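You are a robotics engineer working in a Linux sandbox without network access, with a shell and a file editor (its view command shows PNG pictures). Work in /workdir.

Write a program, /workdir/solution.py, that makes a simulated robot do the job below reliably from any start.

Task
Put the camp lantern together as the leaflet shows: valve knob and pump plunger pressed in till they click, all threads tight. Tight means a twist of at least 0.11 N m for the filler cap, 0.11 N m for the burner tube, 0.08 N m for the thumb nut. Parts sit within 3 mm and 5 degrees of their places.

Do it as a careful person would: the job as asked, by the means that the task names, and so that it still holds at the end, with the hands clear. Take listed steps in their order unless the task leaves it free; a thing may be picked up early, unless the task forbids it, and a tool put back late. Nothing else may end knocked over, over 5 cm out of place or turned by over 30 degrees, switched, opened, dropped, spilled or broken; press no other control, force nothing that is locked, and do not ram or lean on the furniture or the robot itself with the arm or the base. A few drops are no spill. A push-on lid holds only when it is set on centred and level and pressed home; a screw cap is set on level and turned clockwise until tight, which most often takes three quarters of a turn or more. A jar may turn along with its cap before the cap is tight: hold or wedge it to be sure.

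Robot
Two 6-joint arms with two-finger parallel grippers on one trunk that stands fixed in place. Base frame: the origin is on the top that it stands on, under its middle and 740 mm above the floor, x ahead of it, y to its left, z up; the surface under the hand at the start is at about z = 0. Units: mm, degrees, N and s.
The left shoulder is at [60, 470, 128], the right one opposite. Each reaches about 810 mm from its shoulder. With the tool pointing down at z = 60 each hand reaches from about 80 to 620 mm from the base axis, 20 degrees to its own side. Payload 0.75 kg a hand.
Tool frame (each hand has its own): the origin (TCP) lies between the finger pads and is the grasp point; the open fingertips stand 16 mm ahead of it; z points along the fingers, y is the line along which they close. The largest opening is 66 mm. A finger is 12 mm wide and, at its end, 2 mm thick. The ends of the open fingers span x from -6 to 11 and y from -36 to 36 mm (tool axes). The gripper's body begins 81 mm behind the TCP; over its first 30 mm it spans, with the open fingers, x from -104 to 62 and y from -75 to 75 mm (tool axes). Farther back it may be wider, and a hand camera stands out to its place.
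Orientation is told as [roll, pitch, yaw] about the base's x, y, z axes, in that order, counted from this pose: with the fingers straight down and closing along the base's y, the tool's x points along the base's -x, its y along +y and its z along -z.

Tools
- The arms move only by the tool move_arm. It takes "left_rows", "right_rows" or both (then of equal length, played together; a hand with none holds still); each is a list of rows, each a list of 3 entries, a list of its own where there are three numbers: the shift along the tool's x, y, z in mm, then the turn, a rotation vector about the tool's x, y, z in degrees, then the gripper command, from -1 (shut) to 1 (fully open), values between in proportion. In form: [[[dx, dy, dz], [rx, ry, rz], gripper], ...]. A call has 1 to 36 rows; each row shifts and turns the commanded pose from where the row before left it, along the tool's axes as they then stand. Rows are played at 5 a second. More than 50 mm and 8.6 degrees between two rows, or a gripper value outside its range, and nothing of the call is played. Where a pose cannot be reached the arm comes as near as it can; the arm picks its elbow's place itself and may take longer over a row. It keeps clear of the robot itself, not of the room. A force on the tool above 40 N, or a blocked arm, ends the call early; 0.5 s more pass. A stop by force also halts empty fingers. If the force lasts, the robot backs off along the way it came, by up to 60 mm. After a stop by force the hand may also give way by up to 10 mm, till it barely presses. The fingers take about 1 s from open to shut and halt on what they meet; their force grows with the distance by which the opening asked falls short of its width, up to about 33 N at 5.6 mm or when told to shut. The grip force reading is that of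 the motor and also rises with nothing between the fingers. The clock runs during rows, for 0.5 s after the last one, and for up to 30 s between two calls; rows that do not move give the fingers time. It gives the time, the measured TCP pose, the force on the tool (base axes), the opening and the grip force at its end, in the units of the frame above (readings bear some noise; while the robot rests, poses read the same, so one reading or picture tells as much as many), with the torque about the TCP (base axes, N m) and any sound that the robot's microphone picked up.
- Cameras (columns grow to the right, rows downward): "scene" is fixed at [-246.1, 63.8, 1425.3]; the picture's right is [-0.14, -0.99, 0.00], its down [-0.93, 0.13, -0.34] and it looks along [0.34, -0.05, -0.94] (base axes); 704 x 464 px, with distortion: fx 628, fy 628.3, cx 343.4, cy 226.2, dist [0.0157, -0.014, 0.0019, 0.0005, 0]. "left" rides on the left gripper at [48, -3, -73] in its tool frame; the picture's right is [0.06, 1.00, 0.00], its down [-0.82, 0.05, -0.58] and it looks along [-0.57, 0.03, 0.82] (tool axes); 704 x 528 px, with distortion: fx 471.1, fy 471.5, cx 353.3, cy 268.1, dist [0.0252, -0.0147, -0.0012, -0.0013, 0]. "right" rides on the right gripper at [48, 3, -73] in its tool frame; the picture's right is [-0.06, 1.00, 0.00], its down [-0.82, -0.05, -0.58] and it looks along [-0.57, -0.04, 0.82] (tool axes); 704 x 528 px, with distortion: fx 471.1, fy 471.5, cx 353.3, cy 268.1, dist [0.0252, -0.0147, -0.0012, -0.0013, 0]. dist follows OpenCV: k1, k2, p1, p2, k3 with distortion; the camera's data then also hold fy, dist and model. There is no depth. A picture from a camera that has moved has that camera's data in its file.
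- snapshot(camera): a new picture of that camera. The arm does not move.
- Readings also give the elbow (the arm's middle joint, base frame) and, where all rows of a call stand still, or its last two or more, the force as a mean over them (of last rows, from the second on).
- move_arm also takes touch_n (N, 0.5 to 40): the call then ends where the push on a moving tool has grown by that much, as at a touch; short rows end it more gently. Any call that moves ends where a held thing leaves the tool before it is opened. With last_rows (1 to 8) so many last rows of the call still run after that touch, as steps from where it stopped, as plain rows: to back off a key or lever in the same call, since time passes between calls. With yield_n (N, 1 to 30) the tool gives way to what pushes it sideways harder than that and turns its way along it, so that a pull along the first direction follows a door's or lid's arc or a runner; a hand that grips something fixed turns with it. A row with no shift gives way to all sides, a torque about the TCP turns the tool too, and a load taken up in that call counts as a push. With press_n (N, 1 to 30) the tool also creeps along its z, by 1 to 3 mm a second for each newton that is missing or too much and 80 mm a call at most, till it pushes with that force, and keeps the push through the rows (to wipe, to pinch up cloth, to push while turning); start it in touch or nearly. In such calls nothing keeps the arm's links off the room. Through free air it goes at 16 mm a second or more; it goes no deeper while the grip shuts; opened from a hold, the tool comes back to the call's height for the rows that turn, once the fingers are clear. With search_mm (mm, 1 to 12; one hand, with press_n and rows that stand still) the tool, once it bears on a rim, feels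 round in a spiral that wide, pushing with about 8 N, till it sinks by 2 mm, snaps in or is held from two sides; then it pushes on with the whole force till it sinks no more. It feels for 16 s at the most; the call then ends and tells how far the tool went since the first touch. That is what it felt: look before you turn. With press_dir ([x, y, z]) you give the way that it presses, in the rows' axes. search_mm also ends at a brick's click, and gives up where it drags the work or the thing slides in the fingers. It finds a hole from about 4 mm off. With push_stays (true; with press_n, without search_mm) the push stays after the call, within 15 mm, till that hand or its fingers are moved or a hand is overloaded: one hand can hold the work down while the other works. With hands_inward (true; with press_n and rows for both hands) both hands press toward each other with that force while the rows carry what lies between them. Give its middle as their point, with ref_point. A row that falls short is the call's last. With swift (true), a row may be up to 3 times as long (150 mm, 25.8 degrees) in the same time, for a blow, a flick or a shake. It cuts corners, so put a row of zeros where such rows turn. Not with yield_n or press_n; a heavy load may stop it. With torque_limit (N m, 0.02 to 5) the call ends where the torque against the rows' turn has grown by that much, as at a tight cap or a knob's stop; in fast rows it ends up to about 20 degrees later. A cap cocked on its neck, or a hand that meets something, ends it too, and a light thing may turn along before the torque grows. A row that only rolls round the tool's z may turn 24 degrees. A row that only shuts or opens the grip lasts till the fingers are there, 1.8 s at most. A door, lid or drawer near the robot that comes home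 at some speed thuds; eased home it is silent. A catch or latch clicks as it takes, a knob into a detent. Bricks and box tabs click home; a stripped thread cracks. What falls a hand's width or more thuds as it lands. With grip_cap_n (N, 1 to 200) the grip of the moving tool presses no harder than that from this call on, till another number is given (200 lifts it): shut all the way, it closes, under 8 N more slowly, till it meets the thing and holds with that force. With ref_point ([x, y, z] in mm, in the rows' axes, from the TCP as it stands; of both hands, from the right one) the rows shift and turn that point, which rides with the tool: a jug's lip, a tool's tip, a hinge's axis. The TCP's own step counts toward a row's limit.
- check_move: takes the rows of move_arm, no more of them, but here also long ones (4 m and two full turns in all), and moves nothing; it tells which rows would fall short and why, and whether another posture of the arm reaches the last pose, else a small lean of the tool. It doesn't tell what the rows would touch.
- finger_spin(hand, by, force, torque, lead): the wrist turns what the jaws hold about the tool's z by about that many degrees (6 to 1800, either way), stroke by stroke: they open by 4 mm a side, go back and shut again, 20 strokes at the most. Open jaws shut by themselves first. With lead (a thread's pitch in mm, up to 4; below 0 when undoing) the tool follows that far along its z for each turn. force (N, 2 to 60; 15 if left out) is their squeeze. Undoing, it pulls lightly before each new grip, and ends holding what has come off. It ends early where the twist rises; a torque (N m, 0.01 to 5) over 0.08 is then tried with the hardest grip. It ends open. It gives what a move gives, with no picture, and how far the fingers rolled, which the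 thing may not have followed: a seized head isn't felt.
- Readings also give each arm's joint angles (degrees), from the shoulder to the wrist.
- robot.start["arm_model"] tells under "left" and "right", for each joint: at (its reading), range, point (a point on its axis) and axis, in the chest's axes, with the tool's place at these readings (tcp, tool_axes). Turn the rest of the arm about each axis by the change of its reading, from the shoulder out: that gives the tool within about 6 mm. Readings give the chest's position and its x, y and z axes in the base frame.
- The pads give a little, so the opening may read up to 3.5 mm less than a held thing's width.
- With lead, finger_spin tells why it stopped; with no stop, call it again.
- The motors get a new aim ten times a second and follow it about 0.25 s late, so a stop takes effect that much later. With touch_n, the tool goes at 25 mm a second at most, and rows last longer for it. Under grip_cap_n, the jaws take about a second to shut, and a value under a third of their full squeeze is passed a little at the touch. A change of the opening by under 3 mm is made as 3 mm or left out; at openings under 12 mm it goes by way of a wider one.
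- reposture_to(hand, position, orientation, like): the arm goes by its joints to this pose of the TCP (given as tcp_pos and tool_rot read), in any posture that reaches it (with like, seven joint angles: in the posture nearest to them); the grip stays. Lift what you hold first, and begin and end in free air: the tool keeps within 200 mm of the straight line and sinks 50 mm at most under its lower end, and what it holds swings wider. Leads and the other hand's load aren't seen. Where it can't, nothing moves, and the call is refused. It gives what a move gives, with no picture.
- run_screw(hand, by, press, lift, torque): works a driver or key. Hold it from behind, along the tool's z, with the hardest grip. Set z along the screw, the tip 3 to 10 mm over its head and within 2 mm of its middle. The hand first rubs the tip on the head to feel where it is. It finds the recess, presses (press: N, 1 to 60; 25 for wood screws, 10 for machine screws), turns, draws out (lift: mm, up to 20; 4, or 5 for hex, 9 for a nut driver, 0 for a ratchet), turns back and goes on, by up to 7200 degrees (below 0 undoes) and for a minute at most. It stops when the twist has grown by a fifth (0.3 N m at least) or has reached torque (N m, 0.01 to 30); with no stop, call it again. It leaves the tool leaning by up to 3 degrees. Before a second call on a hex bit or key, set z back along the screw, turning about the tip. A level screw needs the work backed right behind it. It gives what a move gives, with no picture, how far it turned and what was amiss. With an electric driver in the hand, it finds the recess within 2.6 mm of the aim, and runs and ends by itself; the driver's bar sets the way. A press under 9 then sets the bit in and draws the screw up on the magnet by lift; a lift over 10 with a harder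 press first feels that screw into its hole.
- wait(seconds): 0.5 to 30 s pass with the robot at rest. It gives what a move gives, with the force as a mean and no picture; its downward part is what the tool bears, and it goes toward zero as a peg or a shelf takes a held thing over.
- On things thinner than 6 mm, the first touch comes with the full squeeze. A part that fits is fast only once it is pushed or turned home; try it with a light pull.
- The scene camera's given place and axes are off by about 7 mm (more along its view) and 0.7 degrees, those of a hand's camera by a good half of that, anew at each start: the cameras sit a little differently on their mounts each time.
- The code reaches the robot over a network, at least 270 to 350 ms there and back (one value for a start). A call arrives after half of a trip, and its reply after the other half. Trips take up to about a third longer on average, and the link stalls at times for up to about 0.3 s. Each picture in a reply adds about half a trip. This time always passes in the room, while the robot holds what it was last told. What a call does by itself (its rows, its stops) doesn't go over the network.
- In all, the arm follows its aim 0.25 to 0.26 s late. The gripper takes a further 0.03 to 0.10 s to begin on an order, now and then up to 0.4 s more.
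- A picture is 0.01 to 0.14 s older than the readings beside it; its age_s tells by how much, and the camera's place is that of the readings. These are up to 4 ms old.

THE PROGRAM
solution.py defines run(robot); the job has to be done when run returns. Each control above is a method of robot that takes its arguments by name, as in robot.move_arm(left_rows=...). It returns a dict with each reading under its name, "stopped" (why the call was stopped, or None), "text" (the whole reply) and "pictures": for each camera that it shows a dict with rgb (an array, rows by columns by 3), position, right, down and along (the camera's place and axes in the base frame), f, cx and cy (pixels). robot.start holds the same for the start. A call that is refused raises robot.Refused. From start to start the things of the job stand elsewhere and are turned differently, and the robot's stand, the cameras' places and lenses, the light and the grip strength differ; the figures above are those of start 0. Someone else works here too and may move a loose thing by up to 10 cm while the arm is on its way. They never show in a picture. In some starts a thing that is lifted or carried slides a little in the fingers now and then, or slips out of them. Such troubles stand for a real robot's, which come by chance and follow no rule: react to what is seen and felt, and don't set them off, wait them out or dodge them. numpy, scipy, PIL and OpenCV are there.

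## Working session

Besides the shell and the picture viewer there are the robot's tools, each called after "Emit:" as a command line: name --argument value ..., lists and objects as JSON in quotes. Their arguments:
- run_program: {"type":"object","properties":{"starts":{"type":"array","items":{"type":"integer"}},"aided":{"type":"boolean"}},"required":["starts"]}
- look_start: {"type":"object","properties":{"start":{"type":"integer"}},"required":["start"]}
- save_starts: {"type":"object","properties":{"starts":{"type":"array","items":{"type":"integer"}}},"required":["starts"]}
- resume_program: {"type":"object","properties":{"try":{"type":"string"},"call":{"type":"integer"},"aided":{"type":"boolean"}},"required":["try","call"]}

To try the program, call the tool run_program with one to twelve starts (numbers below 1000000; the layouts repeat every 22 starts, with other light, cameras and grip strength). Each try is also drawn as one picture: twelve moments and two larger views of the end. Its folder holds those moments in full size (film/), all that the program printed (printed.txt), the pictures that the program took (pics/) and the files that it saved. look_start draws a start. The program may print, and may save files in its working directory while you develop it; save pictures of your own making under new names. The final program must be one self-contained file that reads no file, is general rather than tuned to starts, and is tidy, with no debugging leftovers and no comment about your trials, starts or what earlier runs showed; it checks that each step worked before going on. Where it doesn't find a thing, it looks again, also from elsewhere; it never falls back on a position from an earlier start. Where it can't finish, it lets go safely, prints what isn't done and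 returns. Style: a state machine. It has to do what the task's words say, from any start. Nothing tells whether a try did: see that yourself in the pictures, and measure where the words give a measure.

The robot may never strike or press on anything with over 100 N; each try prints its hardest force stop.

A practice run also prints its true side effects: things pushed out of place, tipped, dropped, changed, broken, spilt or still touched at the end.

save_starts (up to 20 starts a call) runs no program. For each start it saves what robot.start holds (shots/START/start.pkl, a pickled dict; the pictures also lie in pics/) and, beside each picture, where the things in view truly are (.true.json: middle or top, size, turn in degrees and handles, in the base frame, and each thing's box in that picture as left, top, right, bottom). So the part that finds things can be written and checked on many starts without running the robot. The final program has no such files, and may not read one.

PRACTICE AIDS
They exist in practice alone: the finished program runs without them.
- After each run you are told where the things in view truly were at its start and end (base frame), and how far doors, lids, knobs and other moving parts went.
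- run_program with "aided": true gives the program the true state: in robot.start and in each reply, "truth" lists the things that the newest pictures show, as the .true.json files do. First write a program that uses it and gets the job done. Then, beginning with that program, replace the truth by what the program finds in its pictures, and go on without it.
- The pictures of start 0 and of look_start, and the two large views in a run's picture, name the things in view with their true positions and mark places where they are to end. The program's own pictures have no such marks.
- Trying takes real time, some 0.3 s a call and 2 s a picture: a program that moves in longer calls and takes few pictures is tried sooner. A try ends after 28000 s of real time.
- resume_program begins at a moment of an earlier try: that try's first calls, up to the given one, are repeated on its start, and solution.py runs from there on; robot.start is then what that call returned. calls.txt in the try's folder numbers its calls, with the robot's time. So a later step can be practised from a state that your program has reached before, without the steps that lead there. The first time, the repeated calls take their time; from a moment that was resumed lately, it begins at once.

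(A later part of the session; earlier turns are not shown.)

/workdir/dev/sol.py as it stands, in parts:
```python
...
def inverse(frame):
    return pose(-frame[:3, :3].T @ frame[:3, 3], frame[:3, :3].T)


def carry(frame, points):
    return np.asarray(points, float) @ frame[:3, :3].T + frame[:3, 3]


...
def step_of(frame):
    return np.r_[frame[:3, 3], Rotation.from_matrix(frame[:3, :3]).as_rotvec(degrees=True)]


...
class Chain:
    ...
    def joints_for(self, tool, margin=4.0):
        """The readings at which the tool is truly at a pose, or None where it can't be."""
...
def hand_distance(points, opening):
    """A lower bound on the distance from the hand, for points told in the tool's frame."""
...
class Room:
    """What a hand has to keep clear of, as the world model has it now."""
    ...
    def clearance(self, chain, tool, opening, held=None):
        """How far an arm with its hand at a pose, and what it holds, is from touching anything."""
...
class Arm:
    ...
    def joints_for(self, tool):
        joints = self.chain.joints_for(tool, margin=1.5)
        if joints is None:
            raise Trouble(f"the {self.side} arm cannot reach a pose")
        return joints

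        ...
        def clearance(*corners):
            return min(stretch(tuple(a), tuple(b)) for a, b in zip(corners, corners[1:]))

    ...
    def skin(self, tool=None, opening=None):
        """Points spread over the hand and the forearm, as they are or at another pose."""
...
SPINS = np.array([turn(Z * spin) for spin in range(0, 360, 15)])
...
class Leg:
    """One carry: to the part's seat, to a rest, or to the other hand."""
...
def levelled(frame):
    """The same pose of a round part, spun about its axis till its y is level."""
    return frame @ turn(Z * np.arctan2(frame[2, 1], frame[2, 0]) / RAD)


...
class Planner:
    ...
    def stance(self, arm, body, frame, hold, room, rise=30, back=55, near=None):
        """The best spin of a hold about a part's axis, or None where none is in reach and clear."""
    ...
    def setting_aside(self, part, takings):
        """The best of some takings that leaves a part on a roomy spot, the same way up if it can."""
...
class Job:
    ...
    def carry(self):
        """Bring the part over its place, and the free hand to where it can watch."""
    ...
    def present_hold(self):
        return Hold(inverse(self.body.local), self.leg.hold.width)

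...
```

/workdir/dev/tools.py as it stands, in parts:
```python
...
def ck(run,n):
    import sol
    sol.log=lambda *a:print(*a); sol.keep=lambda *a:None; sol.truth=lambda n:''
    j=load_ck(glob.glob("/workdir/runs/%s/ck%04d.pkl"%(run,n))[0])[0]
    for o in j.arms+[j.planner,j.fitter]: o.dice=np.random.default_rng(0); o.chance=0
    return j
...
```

```bash
cd /workdir && cat src/10_head.py; cat runs/026_start45/log.txt | cut -c1-200 | head -80
```

```text
"""Assemble the camp lantern in the order of its leaflet.

The parts are found by fitting the outlines of their known shapes to the hand
cameras' pictures. The same fit calibrates both arms, whose readings are off by
millimetres and degrees. The right hand builds the lantern; the left hand
passes it what lies out of its reach. Units: mm, degrees, N, s.
"""
import collections
import contextlib
import functools
import itertools
import re
from dataclasses import dataclass, replace

import cv2
import numpy as np
from scipy.spatial import cKDTree
from scipy.spatial.transform import Rotation

RAD = np.pi / 180
X, Y, Z = np.eye(3)
norm = np.linalg.norm


# ---------------------------------------------------------------- rigid motions

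def pose(pos=(0, 0, 0), rot=None):
    out = np.eye(4)
    out[:3, 3] = pos
    if rot is not None:
        out[:3, :3] = rot
    return out


def turn(vector):
    """The pose that turns by a rotation vector given in degrees."""
    return pose(rot=cv2.Rodrigues(np.asarray(vector, float) * RAD)[0])


def inverse(frame):
    return pose(-frame[:3, :3].T @ frame[:3, 3], frame[:3, :3].T)


def carry(frame, points):
    return np.asarray(points, float) @ frame[:3, :3].T + frame[:3, 3]


def motion(step):
    """The pose made of a shift and a rotation vector."""
    return pose(step[:3]) @ turn(step[3:])


def step_of(frame):
    return np.r_[frame[:3, 3], Rotation.from_matrix(frame[:3, :3]).as_rotvec(degrees=True)]


def adjoint(frame):
    """Maps a small motion told in a frame to the same motion told in its parent."""
    rot, (x, y, z) = frame[:3, :3], frame[:3, 3]
    out = np.zeros((6, 6))
    out[:3, :3] = out[3:, 3:] = rot
    out[:3, 3:] = np.array([[0, -z, y], [z, 0, -x], [-y, x, 0]]) @ rot * RAD
    return out


def unit(vectors):
    return vectors / np.maximum(norm(vectors, axis=-1, keepdims=True), 1e-9)


def angle_between(a, b):
    return np.arccos(np.clip(unit(a) @ unit(b), -1, 1)) / RAD


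def swing(a, b):
    """The least turn that takes direction a to direction b."""
    axis = np.cross(a, b)
    if norm(axis) < 1e-9:
        axis = np.cross(a, X if abs(a[0]) < 0.9 else Y)
    return turn(unit(axis) * angle_between(a, b))


def turned_about(frame, point, rotation):
    return pose(point) @ rotation @ pose(-np.asarray(point)) @ frame


def hand_pose(pos, yaw=0.0, pitch=0.0, roll=0.0):
    """A tool pose in the robot's own terms; all angles zero is straight down."""
    return pose(pos) @ turn(Z * yaw) @ turn(Y * pitch) @ turn(X * roll) @ turn(Y * 180)


   0     0s == survey tank 0s
  36    63s    try tank 0.50 0.87 [228.1 -96.1 70.0] 0.01
  36    63s    try green board 0.62 0.85 [291.0 151.3 3.0] 0.01
  36    63s    try blue board 0.32 0.72 [302.3 -357.6 2.9] 0.01
  36    63s    try lantern hood 0.71 0.82 [167.3 -275.2 18.6] 0.28
  36    63s    try burner pan 0.63 0.75 [231.1 -435.1 13.1] 0.56
  36    63s    try globe guard 0.73 0.84 [375.6 -430.2 52.7] 0.41
  36    63s    try burner tube 0.52 0.73 [354.7 79.8 71.2] 0.27
  36    63s    try plunger stand 0.66 0.54 [356.2 149.5 15.1] 0.59
  36    63s    try valve knob 0.78 0.90 [243.4 149.4 16.1] 0.28
  36    63s    try filler cap 0.76 0.86 [161.8 136.4 9.3] 0.17
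  36    63s    try filler cap 0.76 0.59 [194.3 66.4 15.6] 0.29
  36    63s    try steel collar 0.20 0.79 [364.8 141.5 27.0] 0.60
  36    63s    try steel collar 0.20 0.11 [296.3 75.7 27.1] 0.48
  36    63s    try steel collar 0.20 0.08 [477.9 32.8 20.8] 1.06
  36    63s    try thumb nut 0.57 0.68 [196.5 63.3 18.5] 0.49
  36    63s    try mesh mantle 0.70 0.88 [286.0 79.6 28.7] 0.53
  36    63s    try pump plunger 0.48 0.56 [392.8 30.5 9.4] 86.40
  36    63s    try pump plunger 0.48 0.57 [392.9 30.5 9.3] 86.33
  36    63s    try lantern globe 0.60 0.74 [296.1 -295.0 55.9] 0.36
  36    63s {'tank': '0.78', 'lunger': '0.53', 'e knob': '0.89', 'er cap': '0.84', 'collar': '0.74', 'er pan': '0.76', 'r tube': '0.75', 'mantle': '0.86', ' globe': '0.66', ' guard': '0.81', 'n hood':
  36    63s == plan tank 278s
  36    63s == plan pump plunger 278s
  36    63s leg pump plunger left 20.06 [7.0 0.0 63.0 -0.0 -90.0 -0.0] [310.0 -42.4 7.0] False
  36    63s == approach pump plunger 311s
  38   100s track pump plunger 1 (0.61) (1.00)
  38   100s == pick pump plunger 329s
  40   102s track pump plunger 1 (0.60) (1.00)
  45   111s gripped 20.40 [-0.3 1.3 0.8 -0.1 -0.1 0.1]
  47   115s == deliver pump plunger 341s
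  48   115s track pump plunger 1 (0.77) (0.80)
  48   115s == set_down pump plunger 343s
  48   115s !! TROUBLE the hand has no room there
  48   115s == recover pump plunger 343s
  50   118s pivot (4 8 26 34 49 78 53 53 35 31 19) 0
  50   118s track pump plunger 1 (0.78) (0.80)
  50   118s == plan pump plunger 349s
  50   118s == deliver pump plunger 349s
  51   118s track pump plunger 1 (0.77) (0.80)
  51   118s == set_down pump plunger 352s
  51   118s !! TROUBLE the hand has no room there
  51   118s == recover pump plunger 352s
  53   122s pivot (5 13 26 34 49 78 56 53 33 29 19) 0
  53   122s track pump plunger 1 (0.78) (0.80)
  53   122s == plan pump plunger 356s
  53   122s == unload pump plunger 356s
  53   122s == set_down pump plunger 356s
  53   122s !! TROUBLE the hand has no room there
  53   122s == recover pump plunger 356s
  55   125s pivot (5 11 25 34 50 78 56 46 33 23 20) 0
  55   125s track pump plunger 1 (0.78) (0.81)
  55   125s == plan pump plunger 362s
  55   125s == deliver pump plunger 362s
  56   125s track pump plunger 1 (0.78) (0.81)
  56   125s == set_down pump plunger 364s
  56   125s !! TROUBLE the hand has no room there
  56   125s == recover pump plunger 364s
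  58   130s pivot (4 10 28 34 48 78 53 44 34 19 20) 0
  58   130s track pump plunger 1 (0.78) (0.81)
  58   130s == plan pump plunger 368s
  58   130s == unload pump plunger 368s
  58   130s == set_down pump plunger 369s
  58   130s !! TROUBLE the hand has no room there
  58   130s == recover pump plunger 369s
  60   133s pivot (2 10 26 35 49 78 58 46 32 25 19) 0
  60   133s track pump plunger 1 (0.78) (0.81)
  60   133s == plan pump plunger 374s
  60   133s == deliver pump plunger 374s
  61   133s track pump plunger 1 (0.78) (0.81)
  61   133s == set_down pump plunger 376s
  61   133s !! TROUBLE the hand has no room there
  61   133s == recover pump plunger 376s
  63   137s pivot (5 12 28 33 52 78 56 49 33 22 20) 0
  63   137s track pump plunger 1 (0.79) (0.80)
  63   137s == plan pump plunger 379s
  63   137s == unload pump plunger 379s
  63   137s == set_down pump plunger 380s
  63   137s !! TROUBLE the hand has no room there
  63   137s == recover pump plunger 380s
  65   141s pivot (9 11 29 35 51 79 58 48 32 20 19) 0
```

```bash
cd /workdir && cat src/70_arm.py src/60_room.py; cat dev/tools.py dev/t20.py
```

```text
# -------------------------------------------------------------------------- arms

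class Trouble(Exception):
    """Something did not go as planned; the job lets go safely, looks again and retries."""


class Arm:
    """Moves one arm to true poses and takes its pictures."""

    OPEN = 66.0
    # How far a joint's command has to lead its reading before friction lets it move down or up.
    SLACK = np.array([[-0.25, -2.1, -0.8, -0.25, -0.25, -0.3], [0.25, -0.25, 0.1, 0.25, 0.35, 0.3]])
    SHOULDER = np.eye(6)[1]
    RELUCTANCE = np.array([1.5, 5, 2, 1, 1, 0.2])      # fine moves spare the joints with much slack

    def __init__(self, robot, world, chain):
        self.robot, self.world, self.chain, self.side = robot, world, chain, chain.side
        self.world.joints[chain] = chain.solve(read_pose(robot.start, self.side))
        self.aim = self.joints + self.SLACK.mean(0)
        self.asked = self.world.openings[chain] = self.OPEN
        self.twist, self.drag, self.dice = 0.0, [0.05], np.random.default_rng(0)
        self.squeeze, self.other, self.heard, self.touching = 200, None, [], False
        own = np.sign(chain.shoulder[1])
        self.park = chain.solve(hand_pose([250, own * 370, 290], yaw=-own * 30, pitch=-15))

    @property
    def joints(self):
        return self.world.joints[self.chain]

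    @property
    def opening(self):
        return self.world.openings[self.chain]

    @property
    def lead(self):
        return self.aim - self.joints

    @property
    def roll(self):
        """The last joint's angle, counted clockwise as seen from behind the hand."""
        return self.joints[5] * self.chain.signs[5]

    @property
    def tool(self):
        return self.world.where(self.chain)

    @property
    def held(self):
        return next(iter(self.world.riding_on(self.chain)), None)

    @property
    def clicked(self):
        return any(re.search("snap|click", sound) for sound in self.heard)

    @property
    def net_twist(self):
        """The twist about the tool's z beyond the wrist's own friction."""
        return self.twist - np.median(self.drag)

    def order(self, control, **arguments):
        """Call one of the robot's controls and take in its readings."""
        try:
            reply = getattr(self.robot, control)(**arguments)
        except self.robot.Refused as refusal:
            raise Trouble(f"the robot refused a call: {refusal}") from refusal
        self.world.joints = {chain: chain.solve(read_pose(reply, chain.side), stretch=True)
                             for chain in self.world.slots}
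        self.world.openings = {chain: reply[chain.side + "_gripper_width"] for chain in self.world.slots}
        self.twist = read_pose(reply, self.side)[:3, 2] @ -np.array(reply[self.side + "_ft_torque"])
        self.heard += re.findall(r"heard: (.*)", reply["text"])
        if "commanded pose is now the measured one" in reply["text"]:
            self.aim = self.joints
        return reply

    def play(self, steps, **options):
        """Play rows that are given as steps along the tool's axes, with the present grip."""
        grip = float(np.clip(self.asked / 33 - 1, -1, 1))
        rows = [[step[:3].tolist(), step[3:].tolist(), grip] for step in steps]
        return self.order("move_arm", **{self.side + "_rows": rows}, grip_cap_n=self.squeeze, **options)

    def rest(self, rows, **options):
        return self.play([np.zeros(6)] * rows, **options)

    def command(self, aims, rest=0):
        """Take the motors' command through some joint angles."""
        for first in range(0, len(aims), 32):
            before, some = self.joints, aims[first:first + 32]
            poses = [self.chain.links(aim)[0] for aim in [self.aim, *some]]
            steps = [step_of(inverse(a) @ b) for a, b in zip(poses, poses[1:])]
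            self.aim = some[-1]
            reply = self.play(steps + [np.zeros(6)] * rest * (first + 32 >= len(aims)))
            if reply["stopped"] or abs(self.lead).max() > 7:
                self.aim, self.touching = self.joints + np.clip(self.lead, *self.SLACK), False
                raise Trouble(f"the {self.side} arm fell short: {reply['stopped'] or 'out of reach'}")
            if not self.touching:
                # The command cannot be read, but a joint that has just moved far trails it by a known lead.
                moved, last = self.joints - before, some[-1] - some[-min(4, len(some))]
                sliding = (abs(moved) > 2) & (moved * last > 0) & (abs(last) > 0.5)
                self.aim = self.joints + np.where(sliding, np.where(moved > 0, self.SLACK[1], self.SLACK[0]),
                                                  np.clip(self.lead, *self.SLACK))

    def follow(self, waypoints, speed=1.0, rest=0):
        """Go through joint waypoints, easing in and out, and ahead of friction."""
        corners = np.array([self.joints, *waypoints])
        marks = np.linspace(0, len(waypoints), 8 * len(waypoints) + 1)
        fine = along(np.arange(len(corners)), corners, marks)
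        poses = [self.chain.links(joints)[0] for joints in fine]
        steps = np.array([step_of(inverse(a) @ b) for a, b in zip(poses, poses[1:])])
        effort = np.r_[0, np.cumsum(np.maximum(norm(steps[:, :3], axis=1) / 36,
                                               norm(steps[:, 3:], axis=1) / 7) + 1e-6)] / speed
        pace = [min(1, 0.35 * k, 0.35 * (count + 1 - k))
                for count in [int(np.ceil(effort[-1])) + 2] for k in range(1, count + 1)]
        path = along(effort, fine, np.cumsum(pace) / sum(pace) * effort[-1])
        aims, lead = [], self.lead
        for change, joints in zip(np.diff([self.joints, *path], axis=0), path):
            lead = np.clip(lead + np.clip(4 * np.ptp(self.SLACK, axis=0) * change, -0.8, 0.8), *self.SLACK)
            aims.append(joints + lead)
        self.command(aims, rest)
        self.world.drift(self.chain)

    def joints_for(self, tool):
        joints = self.chain.joints_for(tool, margin=1.5)
        if joints is None:
            raise Trouble(f"the {self.side} arm cannot reach a pose")
        return joints

    def slide(self, tool, speed=0.5, rest=1):
        """Move the tool along a straight line."""
        start = self.tool
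        step = step_of(inverse(start) @ tool)
        count = 1 + int(norm(step[:3]) / 15)
        self.follow([self.joints_for(start @ motion(step * k / count)) for k in range(1, count + 1)],
                    speed, rest)

    def point_slopes(self, point):
        """How a point that rides with the tool moves and turns with each joint."""
        return adjoint(pose(-point)) @ self.chain.tool_slopes(self.joints)[:, 6:12]

    def settle(self, tool, point=(0, 0, 0), within=0.8, tries=8):
        """Nudge the joints through their slack till a point of the tool is in place."""
        weights = np.array([2, 2, 0.7, 2, 2, 0.7]) * ([1, 1, 0, 1, 1, 1] if self.touching else 1)
        for _ in range(tries):
            here = carry(self.tool, point)
            miss = np.r_[carry(tool, point) - here, step_of(tool @ inverse(self.tool))[3:]]
            if (norm(miss[:2]) < within and abs(miss[2]) < 1 + 2 * within
                    and norm(miss[3:] * [1, 1, 0.5]) < 0.5 + within):
                return
            slopes = self.point_slopes(here) * weights[:, None]
            short = np.linalg.solve(slopes.T @ slopes + np.diag(self.RELUCTANCE ** 2), slopes.T @ (miss * weights))
            slack = np.where(short > 0, self.SLACK[1], self.SLACK[0]) - self.lead
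            step = 0.9 * short + 0.55 * slack * ramp(abs(short), 0.02, 0.14) * (not self.touching)
            self.command([self.aim + step / 2, self.aim + step])

    def over(self, tool, height):
        """The pose from which the shoulder alone sinks by some height to a given pose."""
        reach = norm((tool[:3, 3] - self.chain.shoulder)[:2])
        return self.chain.tool(self.joints_for(tool) - self.SHOULDER * height / reach / RAD)

    def sink(self, tool, point=(0, 0, 0)):
        """Lower a point of the tool to its place, or till it bears on something.

        The shoulder takes it down in steps that keep the push small, and the wrist steers.
        """
        stalls = 0
        if not self.touching:
            self.command([self.aim + self.SHOULDER * max(0, self.SLACK[1, 1] - self.lead[1] - 0.2)])
            self.touching, stalls = True, -3
        while stalls < 3:
            here = carry(self.tool, point)
            miss = carry(tool, point) - here
            if miss[2] > -0.7:
                return
            slopes = self.point_slopes(here)
            step = self.SHOULDER * -2.2 / slopes[2, 1]
            wrist = slopes[:2, 3:5]
            step[3:5] = np.linalg.solve(wrist.T @ wrist + np.eye(2), wrist.T @ (0.6 * miss[:2]))
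            self.command([self.aim + step / 2, self.aim + step])
            stalls = stalls + 1 if here[2] - carry(self.tool, point)[2] < 0.7 else 0
            log("      sink", carry(self.tool, point) - carry(tool, point), stalls)

    def route(self, goal, room):
        """Joint waypoints to a goal: raised at the shoulder to stay clear, or else by some detour."""
        @functools.cache
        def stretch(a, b):
            count = 2 + int(abs(np.subtract(b, a) * [1, 1, 1, 0.5, 0.5, 0.3]).max() / 2)
            return min(room.clearance(self.chain, self.chain.tool(joints), self.opening, self.held)
                       for joints in np.linspace(a, b, count))

        def clearance(*corners):
            return min(stretch(tuple(a), tuple(b)) for a, b in zip(corners, corners[1:]))

        def raised(joints, by):
            return np.clip(joints - self.SHOULDER * by, self.chain.low + 2, self.chain.high - 1)

        def escape(joints):
            """The clearest of some ways up from a posture that begin with a step aside."""
            steps = self.dice.normal(0, [3, 3, 5, 6, 8, 10], (40, 6))
            ways = [[raised(joints + step, 3), raised(joints + step, 22)] for step in steps]
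            return max(ways, key=lambda way: min(clearance(joints, *way), enough) + clearance(*way) / 4)

        def ways():
            for up, down in sorted(itertools.product((0, 5, 11, 19, 30), repeat=2), key=sum):
                yield [raised(self.joints, up), raised(goal, down), goal]
            for _ in range(2):
                outs = escape(self.joints), [raised(self.joints, 22)]
                yield from (out + into[::-1] + [goal] for into in ([raised(goal, 19)], escape(goal)) for out in outs)

        at_ends = min(clearance(self.joints, self.joints), clearance(goal, goal))
        enough, best, waypoints = min(0.8 * at_ends, at_ends - 1), min(3, at_ends - 3), None
        for way in ways():
            if clearance(self.joints, *way) > best:
                best, waypoints = clearance(self.joints, *way), way
            if best >= enough:
                break
        if waypoints is None:
            raise Trouble(f"no clear way for the {self.side} arm")
        return waypoints

    def skin(self, tool=None, opening=None):
        """Points spread over the hand and the forearm, as they are or at another pose."""
        tool = self.tool if tool is None else tool
        elbow, wrist = self.chain.forearm(tool)
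        sleeve = [(FOREARM_RADIUS * np.cos(angle), FOREARM_RADIUS * np.sin(angle), along_it)
                  for angle in circle(FOREARM_RADIUS, 30) for along_it in np.linspace(0, self.chain.fore, 11)]
        return np.vstack([carry(tool, hand_skin(self.opening if opening is None else opening)),
                          carry(pose(elbow) @ swing(Z, wrist - elbow), sleeve)])

    def heading_to(self, spot):
        x, y, _ = spot - self.chain.shoulder
        return np.arctan2(y, x) / RAD

    def travel(self, goal, rest=1):
        if abs(goal - self.joints).max() > 2.5:
            room = Room(self.world, extra=self.other.skin())
            self.follow(self.route(goal, room), 0.7 if self.held else 1.0, rest)

    def withdraw(self, shift, speed=0.5):
        """Move straight by a shift, or by as much of it as is in reach."""
        goals = (pose(shift * share) @ self.tool for share in np.linspace(1, 0.1, 10))
        goal = next((goal for goal in goals if self.chain.joints_for(goal, margin=2) is not None), None)
        if goal is not None:
            self.slide(goal, speed)

    def lift(self, height):
        """Rise straight, and once more where a load has kept the soft arm down."""
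        goal = self.tool[2, 3] + height
        self.withdraw(Z * height, 0.4)
        if goal - self.tool[2, 3] > 6:
            self.withdraw(Z * (goal - self.tool[2, 3]), 0.4)

    def haul(self, tool):
        """Draw something heavy over the table in short stretches, as far toward a pose as it goes."""
        stalls = 0
        while stalls < 3:
            before, step = self.tool, step_of(inverse(self.tool) @ tool)
            length = norm(step * [1, 1, 1, 2, 2, 2])
            if length < 6:
                return
            with contextlib.suppress(Trouble):      # the joints' friction alone can set off the force stop
                self.slide(before @ motion(step * min(1, 25 / length)), 0.15, rest=0)
            stalls += norm(step_of(inverse(self.tool) @ tool) * [1, 1, 1, 2, 2, 2]) > length - 2
            log("haul", step_of(inverse(self.tool) @ tool), stalls)

    def set_fingers(self, opening, squeeze=200):
        self.asked, self.squeeze = opening, squeeze
        self.rest(3)

    def press(self, force, seconds=1.6, roll=0.0, **options):
        """Creep straight down till the push has grown to force, rolling the wrist meanwhile."""
        links, rows = self.chain.links, round(5 * seconds)
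        lower = self.joints_for(pose(-Z * 5) @ self.tool) - self.joints
        down = Z if roll else unit((inverse(links(self.aim)[0]) @ links(self.aim + lower)[0])[:3, 3])
        self.aim, self.touching = None, True
        reply = self.play([np.r_[0, 0, 0, 0, 0, roll / rows]] * rows, press_n=force, press_dir=down.tolist(),
                          **options)
        if self.aim is None:
            self.aim = self.joints + self.SLACK.mean(0) + [0, 0.9, 0, 0, 0, 0] + lower * force / 3.5
        return reply

    def ease(self):
        """Take back the push that stays after bearing on something."""
        if self.touching:
            self.command([self.joints + self.SLACK.mean(0)])
        self.touching = False

    def roll_to(self, angle):
        by = (angle - self.roll) * self.chain.signs[5]
        count = 1 + int(abs(by) / 22)
        self.command([self.aim + np.r_[np.zeros(5), by * k / count] for k in range(1, count + 1)])
        self.drag.append(abs(self.twist))

    def look(self):
        reply = self.robot.snapshot(camera=self.side)
        self.heard += re.findall(r"heard: (.*)", reply["text"])
        return View(reply["pictures"][self.side], self.chain, self.world.joints, self.world.openings)


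def along(marks, rows, wanted):
    """Rows interpolated at other marks."""
    return np.array([np.interp(wanted, marks, column) for column in rows.T]).T


# -------------------------------------------------------------------- free space

# The hand behind its fingers, as boxes (low corner, high corner) in the tool's frame.
HAND_BOXES = np.array([[(-30, -76, -112), (30, 76, -77)],        # rail
                       [(-42, -42, -235), (42, 42, -100)],       # motor and wrist
                       [(-120, -38, -160), (-30, 38, -102)],     # large camera
                       [(30, -16, -106), (62, 16, -72)]])        # small camera
FOREARM_RADIUS = 42.0
HAND_CORNERS = np.array([corner for box in HAND_BOXES for corner in itertools.product(*box.T)], float)


def hand_distance(points, opening):
    """A lower bound on the distance from the hand, for points told in the tool's frame."""
    x, y, z = np.ascontiguousarray(points.T)
    outward, behind = abs(y) - opening / 2, 16 - z
    gaps = np.maximum.reduce([-outward, -behind, behind - 100, outward - np.minimum(3 + 0.32 * behind, 21),
                              abs(x - 1) - np.minimum(7 + 0.27 * behind, 27)])
    for middle, half in zip(HAND_BOXES.mean(1), np.ptp(HAND_BOXES, axis=1) / 2):
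        gaps = np.minimum(gaps, np.maximum.reduce([abs(at - m) - h for at, m, h in zip((x, y, z), middle, half)]))
    return gaps


def hand_corners(opening):
    fingers = [(x, sign * (opening / 2 + y), z) for sign in (-1, 1)
               for x, y, z in ((-6, 1, 16), (9, 1, 16), (-26, 21, -50), (26, 21, -50))]
    return np.vstack([fingers, HAND_CORNERS])


def hand_skin(opening):
    """Points spread over the hand, in the tool's frame."""
    fingers = [(1 + x * min(7 + 0.27 * back, 27), sign * (opening / 2 + y * min(3 + 0.32 * back, 21)), 16 - back)
               for back in range(0, 95, 5) for x in (-1, 0, 1) for y in (0, 1) for sign in (-1, 1)]
    boxes = [list(itertools.product(*(np.linspace(a, b, 2 + int((b - a) / 25)) for a, b in box.T)))
             for box in HAND_BOXES]
    return np.vstack([fingers, *boxes])


@dataclass
class Hand:
    """A hand as something that blocks the other hand's view."""
    opening: float

    def hides(self, eye, points):
        rays = points[:, None] + unit(eye - points)[:, None] * np.geomspace(1, 200, 28)[:, None]
        return (hand_distance(rays.reshape(-1, 3), self.opening).reshape(len(points), 28) < 0.5).any(1)


class Room:
    """What a hand has to keep clear of, as the world model has it now."""

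    AMPLE = 25.0

    def __init__(self, world, close_to=(), without=(), extra=np.zeros((0, 3))):
        standing = [body for body in world.known() if not body.held and body not in without]
        clouds = [np.c_[carry(world.where(body), body.shape.hull),
                        np.full(len(body.shape.hull), 0 if body in close_to else 3)]
                  for body in standing if not body.shape.flat]
        extra = np.vstack([extra, world.pegs])
        cloud = np.vstack([np.c_[extra, np.full(len(extra), 2)], *clouds])
        cloud = cloud[np.argsort(cloud[:, 2])]
        self.cloud, self.heights, self.margins = cloud[:, :3].copy(), cloud[:, 2].copy(), cloud[:, 3]
        self.boards = [(inverse(world.where(body)), body.shape) for body in standing if body.shape.flat]
        self.tank = world.middle(world["tank"])[:2] if world["tank"] in standing else np.full(2, np.inf)
        self.posts = np.array([(0, 0)] + [chain.shoulder[:2] for chain in world.slots])
        # The leaflet leans back from behind the green board and the parts that lie round it.
        behind = [world.middle(body)[0] + (170 if body.shape.flat else 18)
                  for body in world.known() if not body.held and world.middle(body)[1] > -60]
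        self.leaflet_foot = max(behind + [450])

    def floor(self, spots):
        """The height of what a thing would stand on at each of some spots."""
        return np.max([70.0 * (norm(spots - self.tank, axis=1) < 69)] + [
            shape.height * (shape.rim_distance(carry(back, np.c_[spots, np.zeros(len(spots))])) < 0)
            for back, shape in self.boards], axis=0)

    def leeway(self, spots):
        """How far spots on the table are from any thing, and from any board's edge."""
        edges = [abs(shape.rim_distance(carry(back, np.c_[spots, np.zeros(len(spots))]))) for back, shape in self.boards]
        return cKDTree(self.cloud[:, :2]).query(spots)[0], np.min([np.full(len(spots), np.inf), *edges], axis=0)

    def furniture_distance(self, points):
        x, y, z = points.T
        leaflet = np.max([(self.leaflet_foot - x) * 0.94 + z * 0.34, -130 - y, z - 290], axis=0)
        posts = norm(points[:, None, :2] - self.posts, axis=2) - (100, 75, 75)
        boards = [shape.distance(carry(back, points)).min() for back, shape in self.boards
                  if z.min() < shape.height + self.AMPLE]
        return min(z.min(), leaflet.min(), posts.min(), y.min() + 610, self.AMPLE, *boards)

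    def forearm_distance(self, elbow, wrist):
        lowest = min(elbow[2], wrist[2]) - FOREARM_RADIUS - self.AMPLE
        points, bone = self.cloud[np.searchsorted(self.heights, lowest):] - elbow, wrist - elbow
        shares = np.clip(points @ bone / (bone @ bone), 0, 1)
        return norm(points - shares[:, None] * bone, axis=1).min(initial=np.inf) - FOREARM_RADIUS

    def clearance(self, chain, tool, opening, held=None):
        """How far an arm with its hand at a pose, and what it holds, is from touching anything."""
        corners = hand_corners(opening)
        if held is not None:
            corners = np.vstack([corners, carry(held.local, thinned(held.shape.hull, 80))])
        corners = carry(tool, corners)
        low, high = corners.min(0) - self.AMPLE, corners.max(0) + self.AMPLE
        first = np.searchsorted(self.heights, low[2])
        x, y, _ = self.cloud[first:].T
        near = first + np.flatnonzero((x > low[0]) & (x < high[0]) & (y > low[1]) & (y < high[1]))
        gap = min(self.furniture_distance(corners), self.forearm_distance(*chain.forearm(tool)))
        if len(near):
            points = carry(inverse(tool), self.cloud[near])
            gap = min(gap, (hand_distance(points, opening) - self.margins[near]).min())
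            if held is not None:
                gap = min(gap, held.shape.outer_distance(carry(inverse(held.local), points)).min())
        return gap


import sys,json,glob,pickle,time; sys.path.insert(0,'/workdir/dev')
from sol import *
np.set_printoptions(precision=2,suppress=True,linewidth=200)
TN={'lantern tank':'tank','green parts board':'green board','blue parts board':'blue board'}
def truth_of(start):
    T={}
    for c in ['scene','left','right']:
        for t in json.load(open(f'/workdir/shots/{start%22}/pics/000_{c}.true.json'))['things']: T[TN.get(t['name'],t['name'])]=t
    return T
def tpose(n,t,az=0):
    sh=SHAPES[n]; c=np.array(t['centre'],float); yaw=t['yaw']+(90 if 'board' in n else 0)
    if 'board' in n: return pose([c[0],c[1],0])@turn(Z*yaw)
    if not t.get('tilt'): return pose([c[0],c[1],t['foot_top_z'][0]])@turn(Z*yaw)
    return pose(c)@turn(Z*az)@turn(Y*t['tilt'])@pose(-sh.middle)
def loadpic(f):
    d=json.load(open(f[:-3]+'json')); d['rgb']=cv2.imread(f)[:,:,::-1].copy(); return d
def overlay(w,v,bodies=None,scale=1,rot=True):
    im=cv2.resize((255*(v.image.clip(0,255)/255)**.75).astype(np.uint8)[:,:,::-1],None,fx=scale,fy=scale,interpolation=cv2.INTER_CUBIC).copy()
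    P=[v.project(carry(inverse(v.chain.mount),finger_edges(v.opening)[0]))]
    for b in bodies or w.known():
        s=w.sketch(v,b)
        if s: P.append(s.pixels[v.shows(s.pixels)])
    for x in np.vstack(P):
        x=(x+.5)*scale-.5
        if abs(x).max()<3000: cv2.circle(im,(int(x[0]*8+.5),int(x[1]*8+.5)),6,(255,0,255),-1,cv2.LINE_AA,3)
    return cv2.rotate(im,cv2.ROTATE_180) if rot else im
def sheet(ims,nc,f='/workdir/dev/a.png',sc=1):
    ims=[cv2.resize(i,None,fx=sc,fy=sc,interpolation=cv2.INTER_AREA) for i in ims]
    while len(ims)%nc: ims.append(ims[0]*0)
    cv2.imwrite(f,np.vstack([np.hstack(ims[i:i+nc]) for i in range(0,len(ims),nc)]))
def loadset(st):
    S=pickle.load(open(f'/workdir/shots/{st}/start.pkl','rb'))
    ch={s:Chain(S,s) for s in('left','right')}; w=World(list(ch.values()))
    el,er,loc,sl=pickle.load(open(f'/workdir/dev/w{st}.pkl','rb')); ch['left'].errors=el; ch['right'].errors=er
    w.cov[:32,:32]=np.eye(32)*1e-6
    V={}
    for s,c in ch.items():
        V[s]=[View(loadpic(f),c,{},{c:66.}) for f in sorted(glob.glob(f'/workdir/runs/007_start{st}/pics/*_{s}.png'))[1:]]
        for v,x in zip(V[s],sl[s]): v.slip=x
    for n,l in loc.items(): w.put(w[n],l,[.1,.1,.05,.02,.02,.1])
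    return w,ch,V
def crop(w,v,b,size=300,draw=True,pad=1.25):
    sa=w.seen_at(v,b); m=carry(sa,b.shape.middle); c=v.project(m); r=b.shape.bound*pad*v.focal[0]/m[2]
    k=size/(2*r); M=np.array([[k,0,size/2-k*c[0]],[0,k,size/2-k*c[1]]])
    im=cv2.warpAffine((255*(v.image.clip(0,255)/255)**.7).astype(np.uint8)[:,:,::-1].copy(),M,(size,size),flags=cv2.INTER_CUBIC)
    if draw:
        s=Sketch(v,b.shape,sa,w.screens(v,b.shape,sa,b),spacing=8/k)
        for x in s.pixels@M[:,:2].T+M[:,2]:
            if abs(x).max()<3000: cv2.circle(im,(int(x[0]*8+.5),int(x[1]*8+.5)),6,(255,0,255),-1,cv2.LINE_AA,3)
    return cv2.rotate(im,cv2.ROTATE_180)
class FakeRobot:
    def __init__(s,st): s.start=pickle.load(open(f'/workdir/shots/{st}/start.pkl','rb'))
def board_floor(T,p):
    for n,h in(('green board',(110,110)),('blue board',(145,150))):
        if n in T and abs(p[0]-T[n]['centre'][0])<h[0] and abs(p[1]-T[n]['centre'][1])<h[1]: return 6
    return 0
def guess_pose(n,t,T):
    if n=='pump plunger': return tpose(n,t,t['yaw']+180)
    if t.get('tilt',0)>60: return tpose(n,dict(t,centre=[*t['centre'][:2],17]),(t['yaw']+180)%180-90)
    if t.get('tilt'):
        g=np.array(T['green board']['centre'][:2]); d=np.array(t['centre'][:2])-g; k=abs(d).argmax()
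        return tpose(n,t,(0 if d[0]>0 else 180) if k==0 else (90 if d[1]>0 else -90))
    return tpose(n,t)
def true_world(st):
    r=FakeRobot(st); T=truth_of(st)
    ch=[Chain(r.start,s) for s in('right','left')]; w=World(ch); arms=[Arm(r,w,c) for c in ch]
    for n,t in T.items():
        if n in SHAPES: w.put(w[n],guess_pose(n,t,T),[1]*6)
    w.put(w['plunger stand'],w.where(w['green board'])@pose([65,0,6]),[1]*6)
    return w,arms,T
import os
class _P(pickle.Pickler):
    def persistent_id(s,o):
        if isinstance(o,Shape): return ('shape',[n for n,x in SHAPES.items() if x is o][0])
        if isinstance(o,Part): return ('part',o.name)
        if type(o).__name__ in('Spy','FakeRobot'): return ('robot',0)
        if isinstance(o,itertools.cycle): return ('cycle',0)
class _U(pickle.Unpickler):
    def persistent_load(s,p):
        return globals()[p[1]] if p[0]=='class' else SHAPES[p[1]] if p[0]=='shape' else {q.name:q for q in [TANK]+LEAFLET}[p[1]] if p[0]=='part' else itertools.cycle([(0,0),(12,5),(-12,0)]) if p[0]=='cycle' else None
def save_ck(job,name,n,f):
    if not os.path.exists(f): _P(open(f,'wb')).dump((job,name,n))
def load_ck(f): return _U(open(f,'rb')).load()
def ck(run,n):
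    import sol
    sol.log=lambda *a:print(*a); sol.keep=lambda *a:None; sol.truth=lambda n:''
    j=load_ck(glob.glob("/workdir/runs/%s/ck%04d.pkl"%(run,n))[0])[0]
    for o in j.arms+[j.planner,j.fitter]: o.dice=np.random.default_rng(0); o.chance=0
    return j
def plot(panels,f='/workdir/dev/a.png',W=1000,H=170):
    ims=[]
    for name,series in panels:
        im=np.full((H,W,3),255,np.uint8); lo=min(np.min(s) for s in series); hi=max(np.max(s) for s in series)+1e-6
        for s,c in zip(series,[(255,0,0),(0,0,255),(0,150,0),(0,0,0),(200,0,200)]):
            p=np.c_[np.linspace(50,W-10,len(s)),H-8-(np.array(s)-lo)/(hi-lo)*(H-16)].round().astype(np.int32)
            cv2.polylines(im,[p],False,c,1,cv2.LINE_AA); [cv2.circle(im,tuple(x.tolist()),2,c,-1) for x in p]
        for t,y in(('%.2f'%hi,14),(name,H//2),('%.2f'%lo,H-6)): cv2.putText(im,t,(0,y),0,.42,(0,0,0))
        im[-1]=128; ims.append(im)
    cv2.imwrite(f,np.vstack(ims))
from tools import *
def dissect(job,arm,joints=None,opening=None):
    room=Room(job.world,extra=arm.other.skin()); j=arm.joints if joints is None else joints
    tool=arm.chain.tool(j); held=arm.held; op=arm.opening
    corners=hand_corners(op)
    if held is not None: corners=np.vstack([corners,carry(held.local,thinned(held.shape.hull,80))])
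    pts=carry(inverse(tool),room.cloud); d=hand_distance(pts,op)-room.margins
    print(arm.side,'tool',tool[:3,3],'clear %.1f'%room.clearance(arm.chain,tool,op,held),'furn %.1f'%room.furniture_distance(carry(tool,corners)),'fore %.1f'%room.forearm_distance(*arm.chain.forearm(tool)),'hand %.1f'%d.min(),room.cloud[d.argmin()], 'held', held and held.shape.outer_distance(carry(inverse(held.local),pts)).min(), 'foot',room.leaflet_foot)
if __name__=='__main__':
  for run,n in (('024_start64',50),('024_start57',96),('024_start46',621),('024_start53',839),('024_start56',848),('024_start65',100),('024_start45',344),('024_start61',1029)):
    try: job=ck(run,n)
    except Exception as e: print(run,e); continue
    goals=[]
    orig=Arm.route
    def route(self,goal,room):
        print(run,n); dissect(job,self); dissect(job,self,goal); raise SystemExit
    Arm.route=route
    name=pickle_name(run,n) if 0 else None
    for st in ('hand_over','set_down','carry','approach'):
        if st=='hand_over' and not (job.leg and job.leg.onward and job.arm.held): continue
        if st=='set_down' and not (job.leg and job.leg.rest is not None and job.arm.held): continue
        if st=='carry' and not job.arm.held: continue
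        try: print(st,end=' '); getattr(job,st)()
        except SystemExit: break
        except Exception as e: print('exc',repr(e)[:80]); break
    Arm.route=orig
```

```bash
cd /workdir && ls runs/026_start45/ck* | tr '\n' ' '; cat > dev/t25.py <<'EOF'
from tools import *
import sol
job=ck('026_start45',48)
arm,body=job.arm,job.body
hold=job.present_hold()
print('planned',step_of(job.leg.hold.frame),'actual',step_of(hold.frame))
print('rest',step_of(job.leg.rest))
print('other tool',step_of(arm.other.tool))
for name,room in (('noskin',Room(job.world,(),[body])),('skin',Room(job.world,(),[body],arm.other.skin()))):
  for hn,h in (('planned',job.leg.hold),('actual',hold)):
    for pl in (job.planner,job.fitter):
        s=pl.stance(arm,body,job.leg.rest,h,room,30)
        print(name,hn,pl.spare,s and s.cost)
leg=job.fitter.setting_aside(job.part,[Leg(job.part,arm,hold,0)])
print(leg and step_of(leg.rest))
own=carry(inverse(hold.frame),body.shape.hull); print(hand_distance(own,hold.opening).min(), hold.opening)
tools=levelled(job.leg.rest)@SPINS@hold.frame
room=Room(job.world,(),[body])
for t in tools[(tools[:,2,2]<0.2)&(abs(tools[:,2,1])<0.9)]:
    print(t[:3,3],t[:3,2],arm.chain.joints_for(t,2) is not None, room.clearance(arm.chain,t,hold.opening))
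EOF
cd dev && OMP_NUM_THREADS=1 python t25.py
```

```text
runs/026_start45/ck0036.pkl runs/026_start45/ck0038.pkl runs/026_start45/ck0047.pkl runs/026_start45/ck0048.pkl runs/026_start45/ck0050.pkl runs/026_start45/ck0051.pkl runs/026_start45/ck0053.pkl runs/026_start45/ck0055.pkl runs/026_start45/ck0056.pkl runs/026_start45/ck0058.pkl runs/026_start45/ck0060.pkl runs/026_start45/ck0061.pkl runs/026_start45/ck0063.pkl runs/026_start45/ck0065.pkl runs/026_start45/ck0066.pkl runs/026_start45/ck0068.pkl runs/026_start45/ck0070.pkl runs/026_start45/ck0072.pkl planned [  7.   0.  63.  -0. -90.  -0.] actual [  -2.58    0.12   60.66 -128.56   -0.6  -125.11]
rest [310.   -42.41   7.   -66.33  66.33  71.13]
other tool [ 243.49 -376.03  291.87  -43.3   158.05   -0.43]
noskin planned 1 1.3646441694786329
noskin planned 0 1.3646441694786329
noskin actual 1 None
noskin actual 0 None
skin planned 1 1.3646441694786329
skin planned 0 1.3646441694786329
skin actual 1 None
skin actual 0 None
None
5.8275516641755924 34
[307.7   18.02  12.41] [ 0.86  0.01 -0.51] False -29.76186808823727
[308.09  17.98  12.96] [ 0.7   0.02 -0.72] False -19.474276642702904
[308.6   17.95  13.4 ] [ 0.49  0.03 -0.87] True -19.38485432362485
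[309.21  17.93  13.68] [ 0.25  0.04 -0.97] True -6.504987489492958
[309.88  17.92  13.8 ] [-0.01  0.04 -1.  ] True -2.65843011303296
[310.55  17.92  13.75] [-0.27  0.04 -0.96] True -6.761675260612449
[311.18  17.94  13.52] [-0.51  0.03 -0.86] True -9.669761081732595
[311.74  17.97  13.14] [-0.72  0.02 -0.7 ] False -11.184506333523112
[312.17  18.    12.62] [-0.87  0.01 -0.49] False -42.12935498771459
```

```bash
cd /workdir && cat dev/lg.sh; grep -vE "sink|pivot|post|   try" runs/026_start48/log.txt | cut -c1-170 | sed -n '1,110p'
```

```text
#!/bin/bash
# usage: lg.sh run-glob [grep -v pattern] [width]
cd /workdir; d=$(ls -d runs/${1}* | tail -1); grep -Ev "${2:- track | try | aligned | gripped | stroke |== (approach|pick|leave|check|tighten|snug|deliver|carry|insert|set_down)}" $d/log.txt | sed -E 's/^ *//; s/ +/ /g' | cut -c1-${3:-150}
   0     0s == survey tank 0s
  36    61s {'tank': '0.74', 'lunger': '0.59', 'e knob': '0.84', 'er cap': '0.81', 'collar': '0.53', 'er pan': '0.83', 'r tube': '0.74', 'mantle': '0.53', ' globe': '0.60
  36    61s == plan tank 350s
  36    61s == approach tank 353s
  38    94s track tank 1 (0.70) (0.66)
  38    94s == pick tank 367s
  40    97s track tank 1 (0.57) (0.58)
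  47   108s gripped 17.50 [0.2 -0.4 1.1 0.0 0.2 0.1]
  47   108s == slide_tank tank 378s
  48   111s haul [42.0 -102.1 -13.3 1.0 0.6 0.7] 0
  49   113s haul [33.4 -79.9 -10.8 1.1 0.6 0.4] 0
  50   115s haul [24.6 -57.0 -8.1 1.0 0.7 0.1] 0
  51   118s haul [12.9 -36.5 -4.6 0.8 0.5 -0.2] 0
  52   120s haul [2.3 -9.4 -1.4 0.4 0.0 -0.6] 0
  53   122s haul [-4.6 4.9 0.2 -0.3 -0.6 -0.6] 0
  54   123s haul [-3.8 5.5 0.1 -0.3 -0.5 -0.1] 1
  55   125s haul [-2.1 5.5 -0.4 -0.4 -0.4 -0.2] 2
  59   131s track tank 1 (0.61) (0.58)
  59   131s == plan tank 396s
  59   131s == approach tank 398s
  62   142s track tank 1 (0.87) (0.72)
  62   142s == pick tank 406s
  64   145s track tank 1 (0.84) (0.57)
  70   155s gripped 17.50 [0.2 0.0 1.0 0.2 0.2 -0.2]
  70   155s == slide_tank tank 413s
  71   157s haul [-4.0 -3.7 0.1 0.0 -1.0 0.3] 1
  75   163s track tank 1 (0.90) (0.70)
  75   163s == plan tank 420s
  75   163s == approach tank 426s
  77   169s track tank 1 (0.88) (0.71)
  77   169s == pick tank 430s
  79   172s track tank 1 (0.80) (0.55)
  86   184s gripped 17.50 [-0.1 0.0 1.6 0.2 0.1 0.3]
  86   184s == slide_tank tank 439s
  87   187s haul [-0.8 4.7 -0.1 -0.1 -0.1 -13.9] 0
  88   191s haul [-1.7 4.2 0.0 -0.3 -0.2 -0.5] 0
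  92   197s track tank 1 (0.80) (0.73)
  92   197s == plan tank 450s
  92   197s == plan pump plunger 451s
  92   197s leg pump plunger left 5.52 [7.0 0.0 32.0 -0.0 -90.0 -0.0] rest True
  92   197s == approach pump plunger 452s
  95   207s track pump plunger 1 (0.56) (0.85)
  95   207s == pick pump plunger 458s
  97   210s track pump plunger 1 (0.56) (0.87)
 101   217s gripped 4.80 [0.4 -0.0 -0.8 -0.2 -0.2 -0.1]
 102   219s == deliver pump plunger 467s
 103   219s track pump plunger 1 (0.63) (0.61)
 103   219s == hand_over pump plunger 468s
 106   229s track pump plunger 1 (0.56) (0.61)
 108   234s track pump plunger 1 (0.57) (0.71)
 110   237s track pump plunger 1 (0.74) (0.76)
 116   247s gripped 20.50 [-0.7 0.5 0.0 -0.1 -0.2 -0.0]
 119   253s == deliver pump plunger 496s
 121   258s track pump plunger 1 (0.77) (0.77)
 121   258s == carry pump plunger 502s
 123   267s == insert pump plunger 508s
 125   267s track pump plunger 1 (0.66 0.45) (1.63 1.34)
 125   267s track pump plunger 4 (0.67 0.45) (1.65 1.34)
 133   278s track pump plunger 1 (0.69 0.53) (1.62 1.32)
 133   278s track pump plunger 4 (0.69 0.53) (1.62 1.32)
 133   278s aligned [-0.3 -0.3] [-0.1 0.1 58.2 0.5] [261.0, -74.0] z[75.0, 150.0] y106.0 t0
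 140   289s lowered [0.1 -0.1 53.7 1.2]
 142   289s track pump plunger 1 (0.69 0.57) (1.59 1.32)
 142   289s entered [-0.7 -0.9 53.3 1.9] [261.0, -75.0] z[70.0, 146.0] y106.0 t2 [233.0, -31.0] z[0.0, 140.0] y-83.0 t0
 146   295s track pump plunger 1 (0.68 0.51) (1.61 1.33)
 146   295s track pump plunger 4 (0.68 0.50) (1.61 1.33)
 154   305s track pump plunger 1 (0.69 0.55) (1.61 1.32)
 154   305s aligned [0.0 -0.4] [0.2 0.0 58.4 1.0] [262.0, -74.0] z[74.0, 150.0] y105.0 t1
 161   316s lowered [-0.3 0.3 54.2 1.3]
 163   316s track pump plunger 1 (0.67 0.55) (1.61 1.33)
 163   316s entered [-1.1 -0.7 53.5 2.2] [262.0, -74.0] z[70.0, 146.0] y106.0 t2 [233.0, -31.0] z[0.0, 140.0] y-83.0 t0
 167   322s track pump plunger 1 (0.69 0.55) (1.63 1.31)
 174   330s track pump plunger 1 (0.67 0.48) (1.63 1.32)
 174   330s track pump plunger 4 (0.67 0.49) (1.64 1.32)
 174   330s aligned [-0.3 0.2] [0.7 2.1 58.3 1.3] [263.0, -71.0] z[74.0, 150.0] y105.0 t1
 182   343s lowered [0.1 1.6 54.1 1.8]
 184   343s track pump plunger 1 (0.63 0.55) (1.62 1.31)
 184   343s entered [-0.6 1.0 53.8 2.3] [263.0, -71.0] z[70.0, 146.0] y105.0 t2 [233.0, -31.0] z[0.0, 140.0] y-83.0 t0
 188   348s track pump plunger 1 (0.67 0.44) (1.63 1.32)
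 188   348s track pump plunger 4 (0.66 0.45) (1.62 1.32)
 195   358s track pump plunger 1 (0.68 0.54) (1.63 1.31)
 195   358s track pump plunger 4 (0.68 0.54) (1.64 1.32)
 195   358s aligned [-0.1 -0.0] [-0.6 -1.1 58.5 2.6] [263.0, -73.0] z[74.0, 151.0] y105.0 t3
 203   371s lowered [-0.4 -1.7 54.0 3.0]
 205   371s track pump plunger 1 (0.67 0.56) (1.60 1.31)
 205   371s entered [-1.3 -2.2 53.8 3.0] [263.0, -74.0] z[70.0, 146.0] y105.0 t3 [233.0, -31.0] z[0.0, 140.0] y-83.0 t0
 209   376s track pump plunger 1 (0.67 0.50) (1.62 1.33)
 209   376s track pump plunger 4 (0.67 0.50) (1.63 1.32)
 219   389s track pump plunger 1 (0.69 0.54) (1.62 1.32)
 219   389s track pump plunger 4 (0.69 0.55) (1.62 1.32)
 219   389s aligned [-0.4 -1.0] [-1.7 0.2 58.4 2.2] [263.0, -71.0] z[74.0, 150.0] y105.0 t2
 224   396s track pump plunger 1 (0.67 0.50) (1.63 1.32)
 224   396s track pump plunger 4 (0.68 0.50) (1.63 1.32)
 224   396s aligned [-0.2 0.4] [-1.4 1.6 58.5 2.0] [263.0, -70.0] z[75.0, 151.0] y105.0 t2
 232   408s lowered [-2.3 1.2 54.0 2.6]
 234   408s track pump plunger 1 (0.65 0.55) (1.60 1.31)
 234   408s entered [-3.1 0.2 54.0 3.5] [262.0, -70.0] z[69.0, 146.0] y105.0 t3 [233.0, -31.0] z[0.0, 140.0] y-83.0 t0
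 238   413s track pump plunger 1 (0.67 0.47) (1.63 1.31)
 238   413s track pump plunger 4 (0.68 0.52) (1.63 1.32)
 242   418s track pump plunger 1 (0.67 0.50) (1.64 1.31)
 242   418s track pump plunger 4 (0.68 0.50) (1.65 1.30)
 242   418s aligned [-0.4 0.2] [1.4 -0.2 60.3 3.1] [268.0, -70.0] z[76.0, 152.0] y105.0 t3
 249   429s lowered [1.7 0.0 54.4 3.3]
 251   429s track pump plunger 1 (0.63 0.56) (1.62 1.31)
 251   429s entered [1.2 -0.8 53.5 3.5] [268.0, -70.0] z[69.0, 146.0] y104.0 t3 [233.0, -31.0] z[0.0, 140.0] y-83.0 t0
 255   434s track pump plunger 1 (0.72 0.52) (1.63 1.31)
 255   434s track pump plunger 4 (0.70 0.51) (1.64 1.31)
 255   434s !! TROUBLE it does not go on
 255   434s == recover pump plunger 693s
 257   438s track pump plunger 1 (0.80) (0.79)
```

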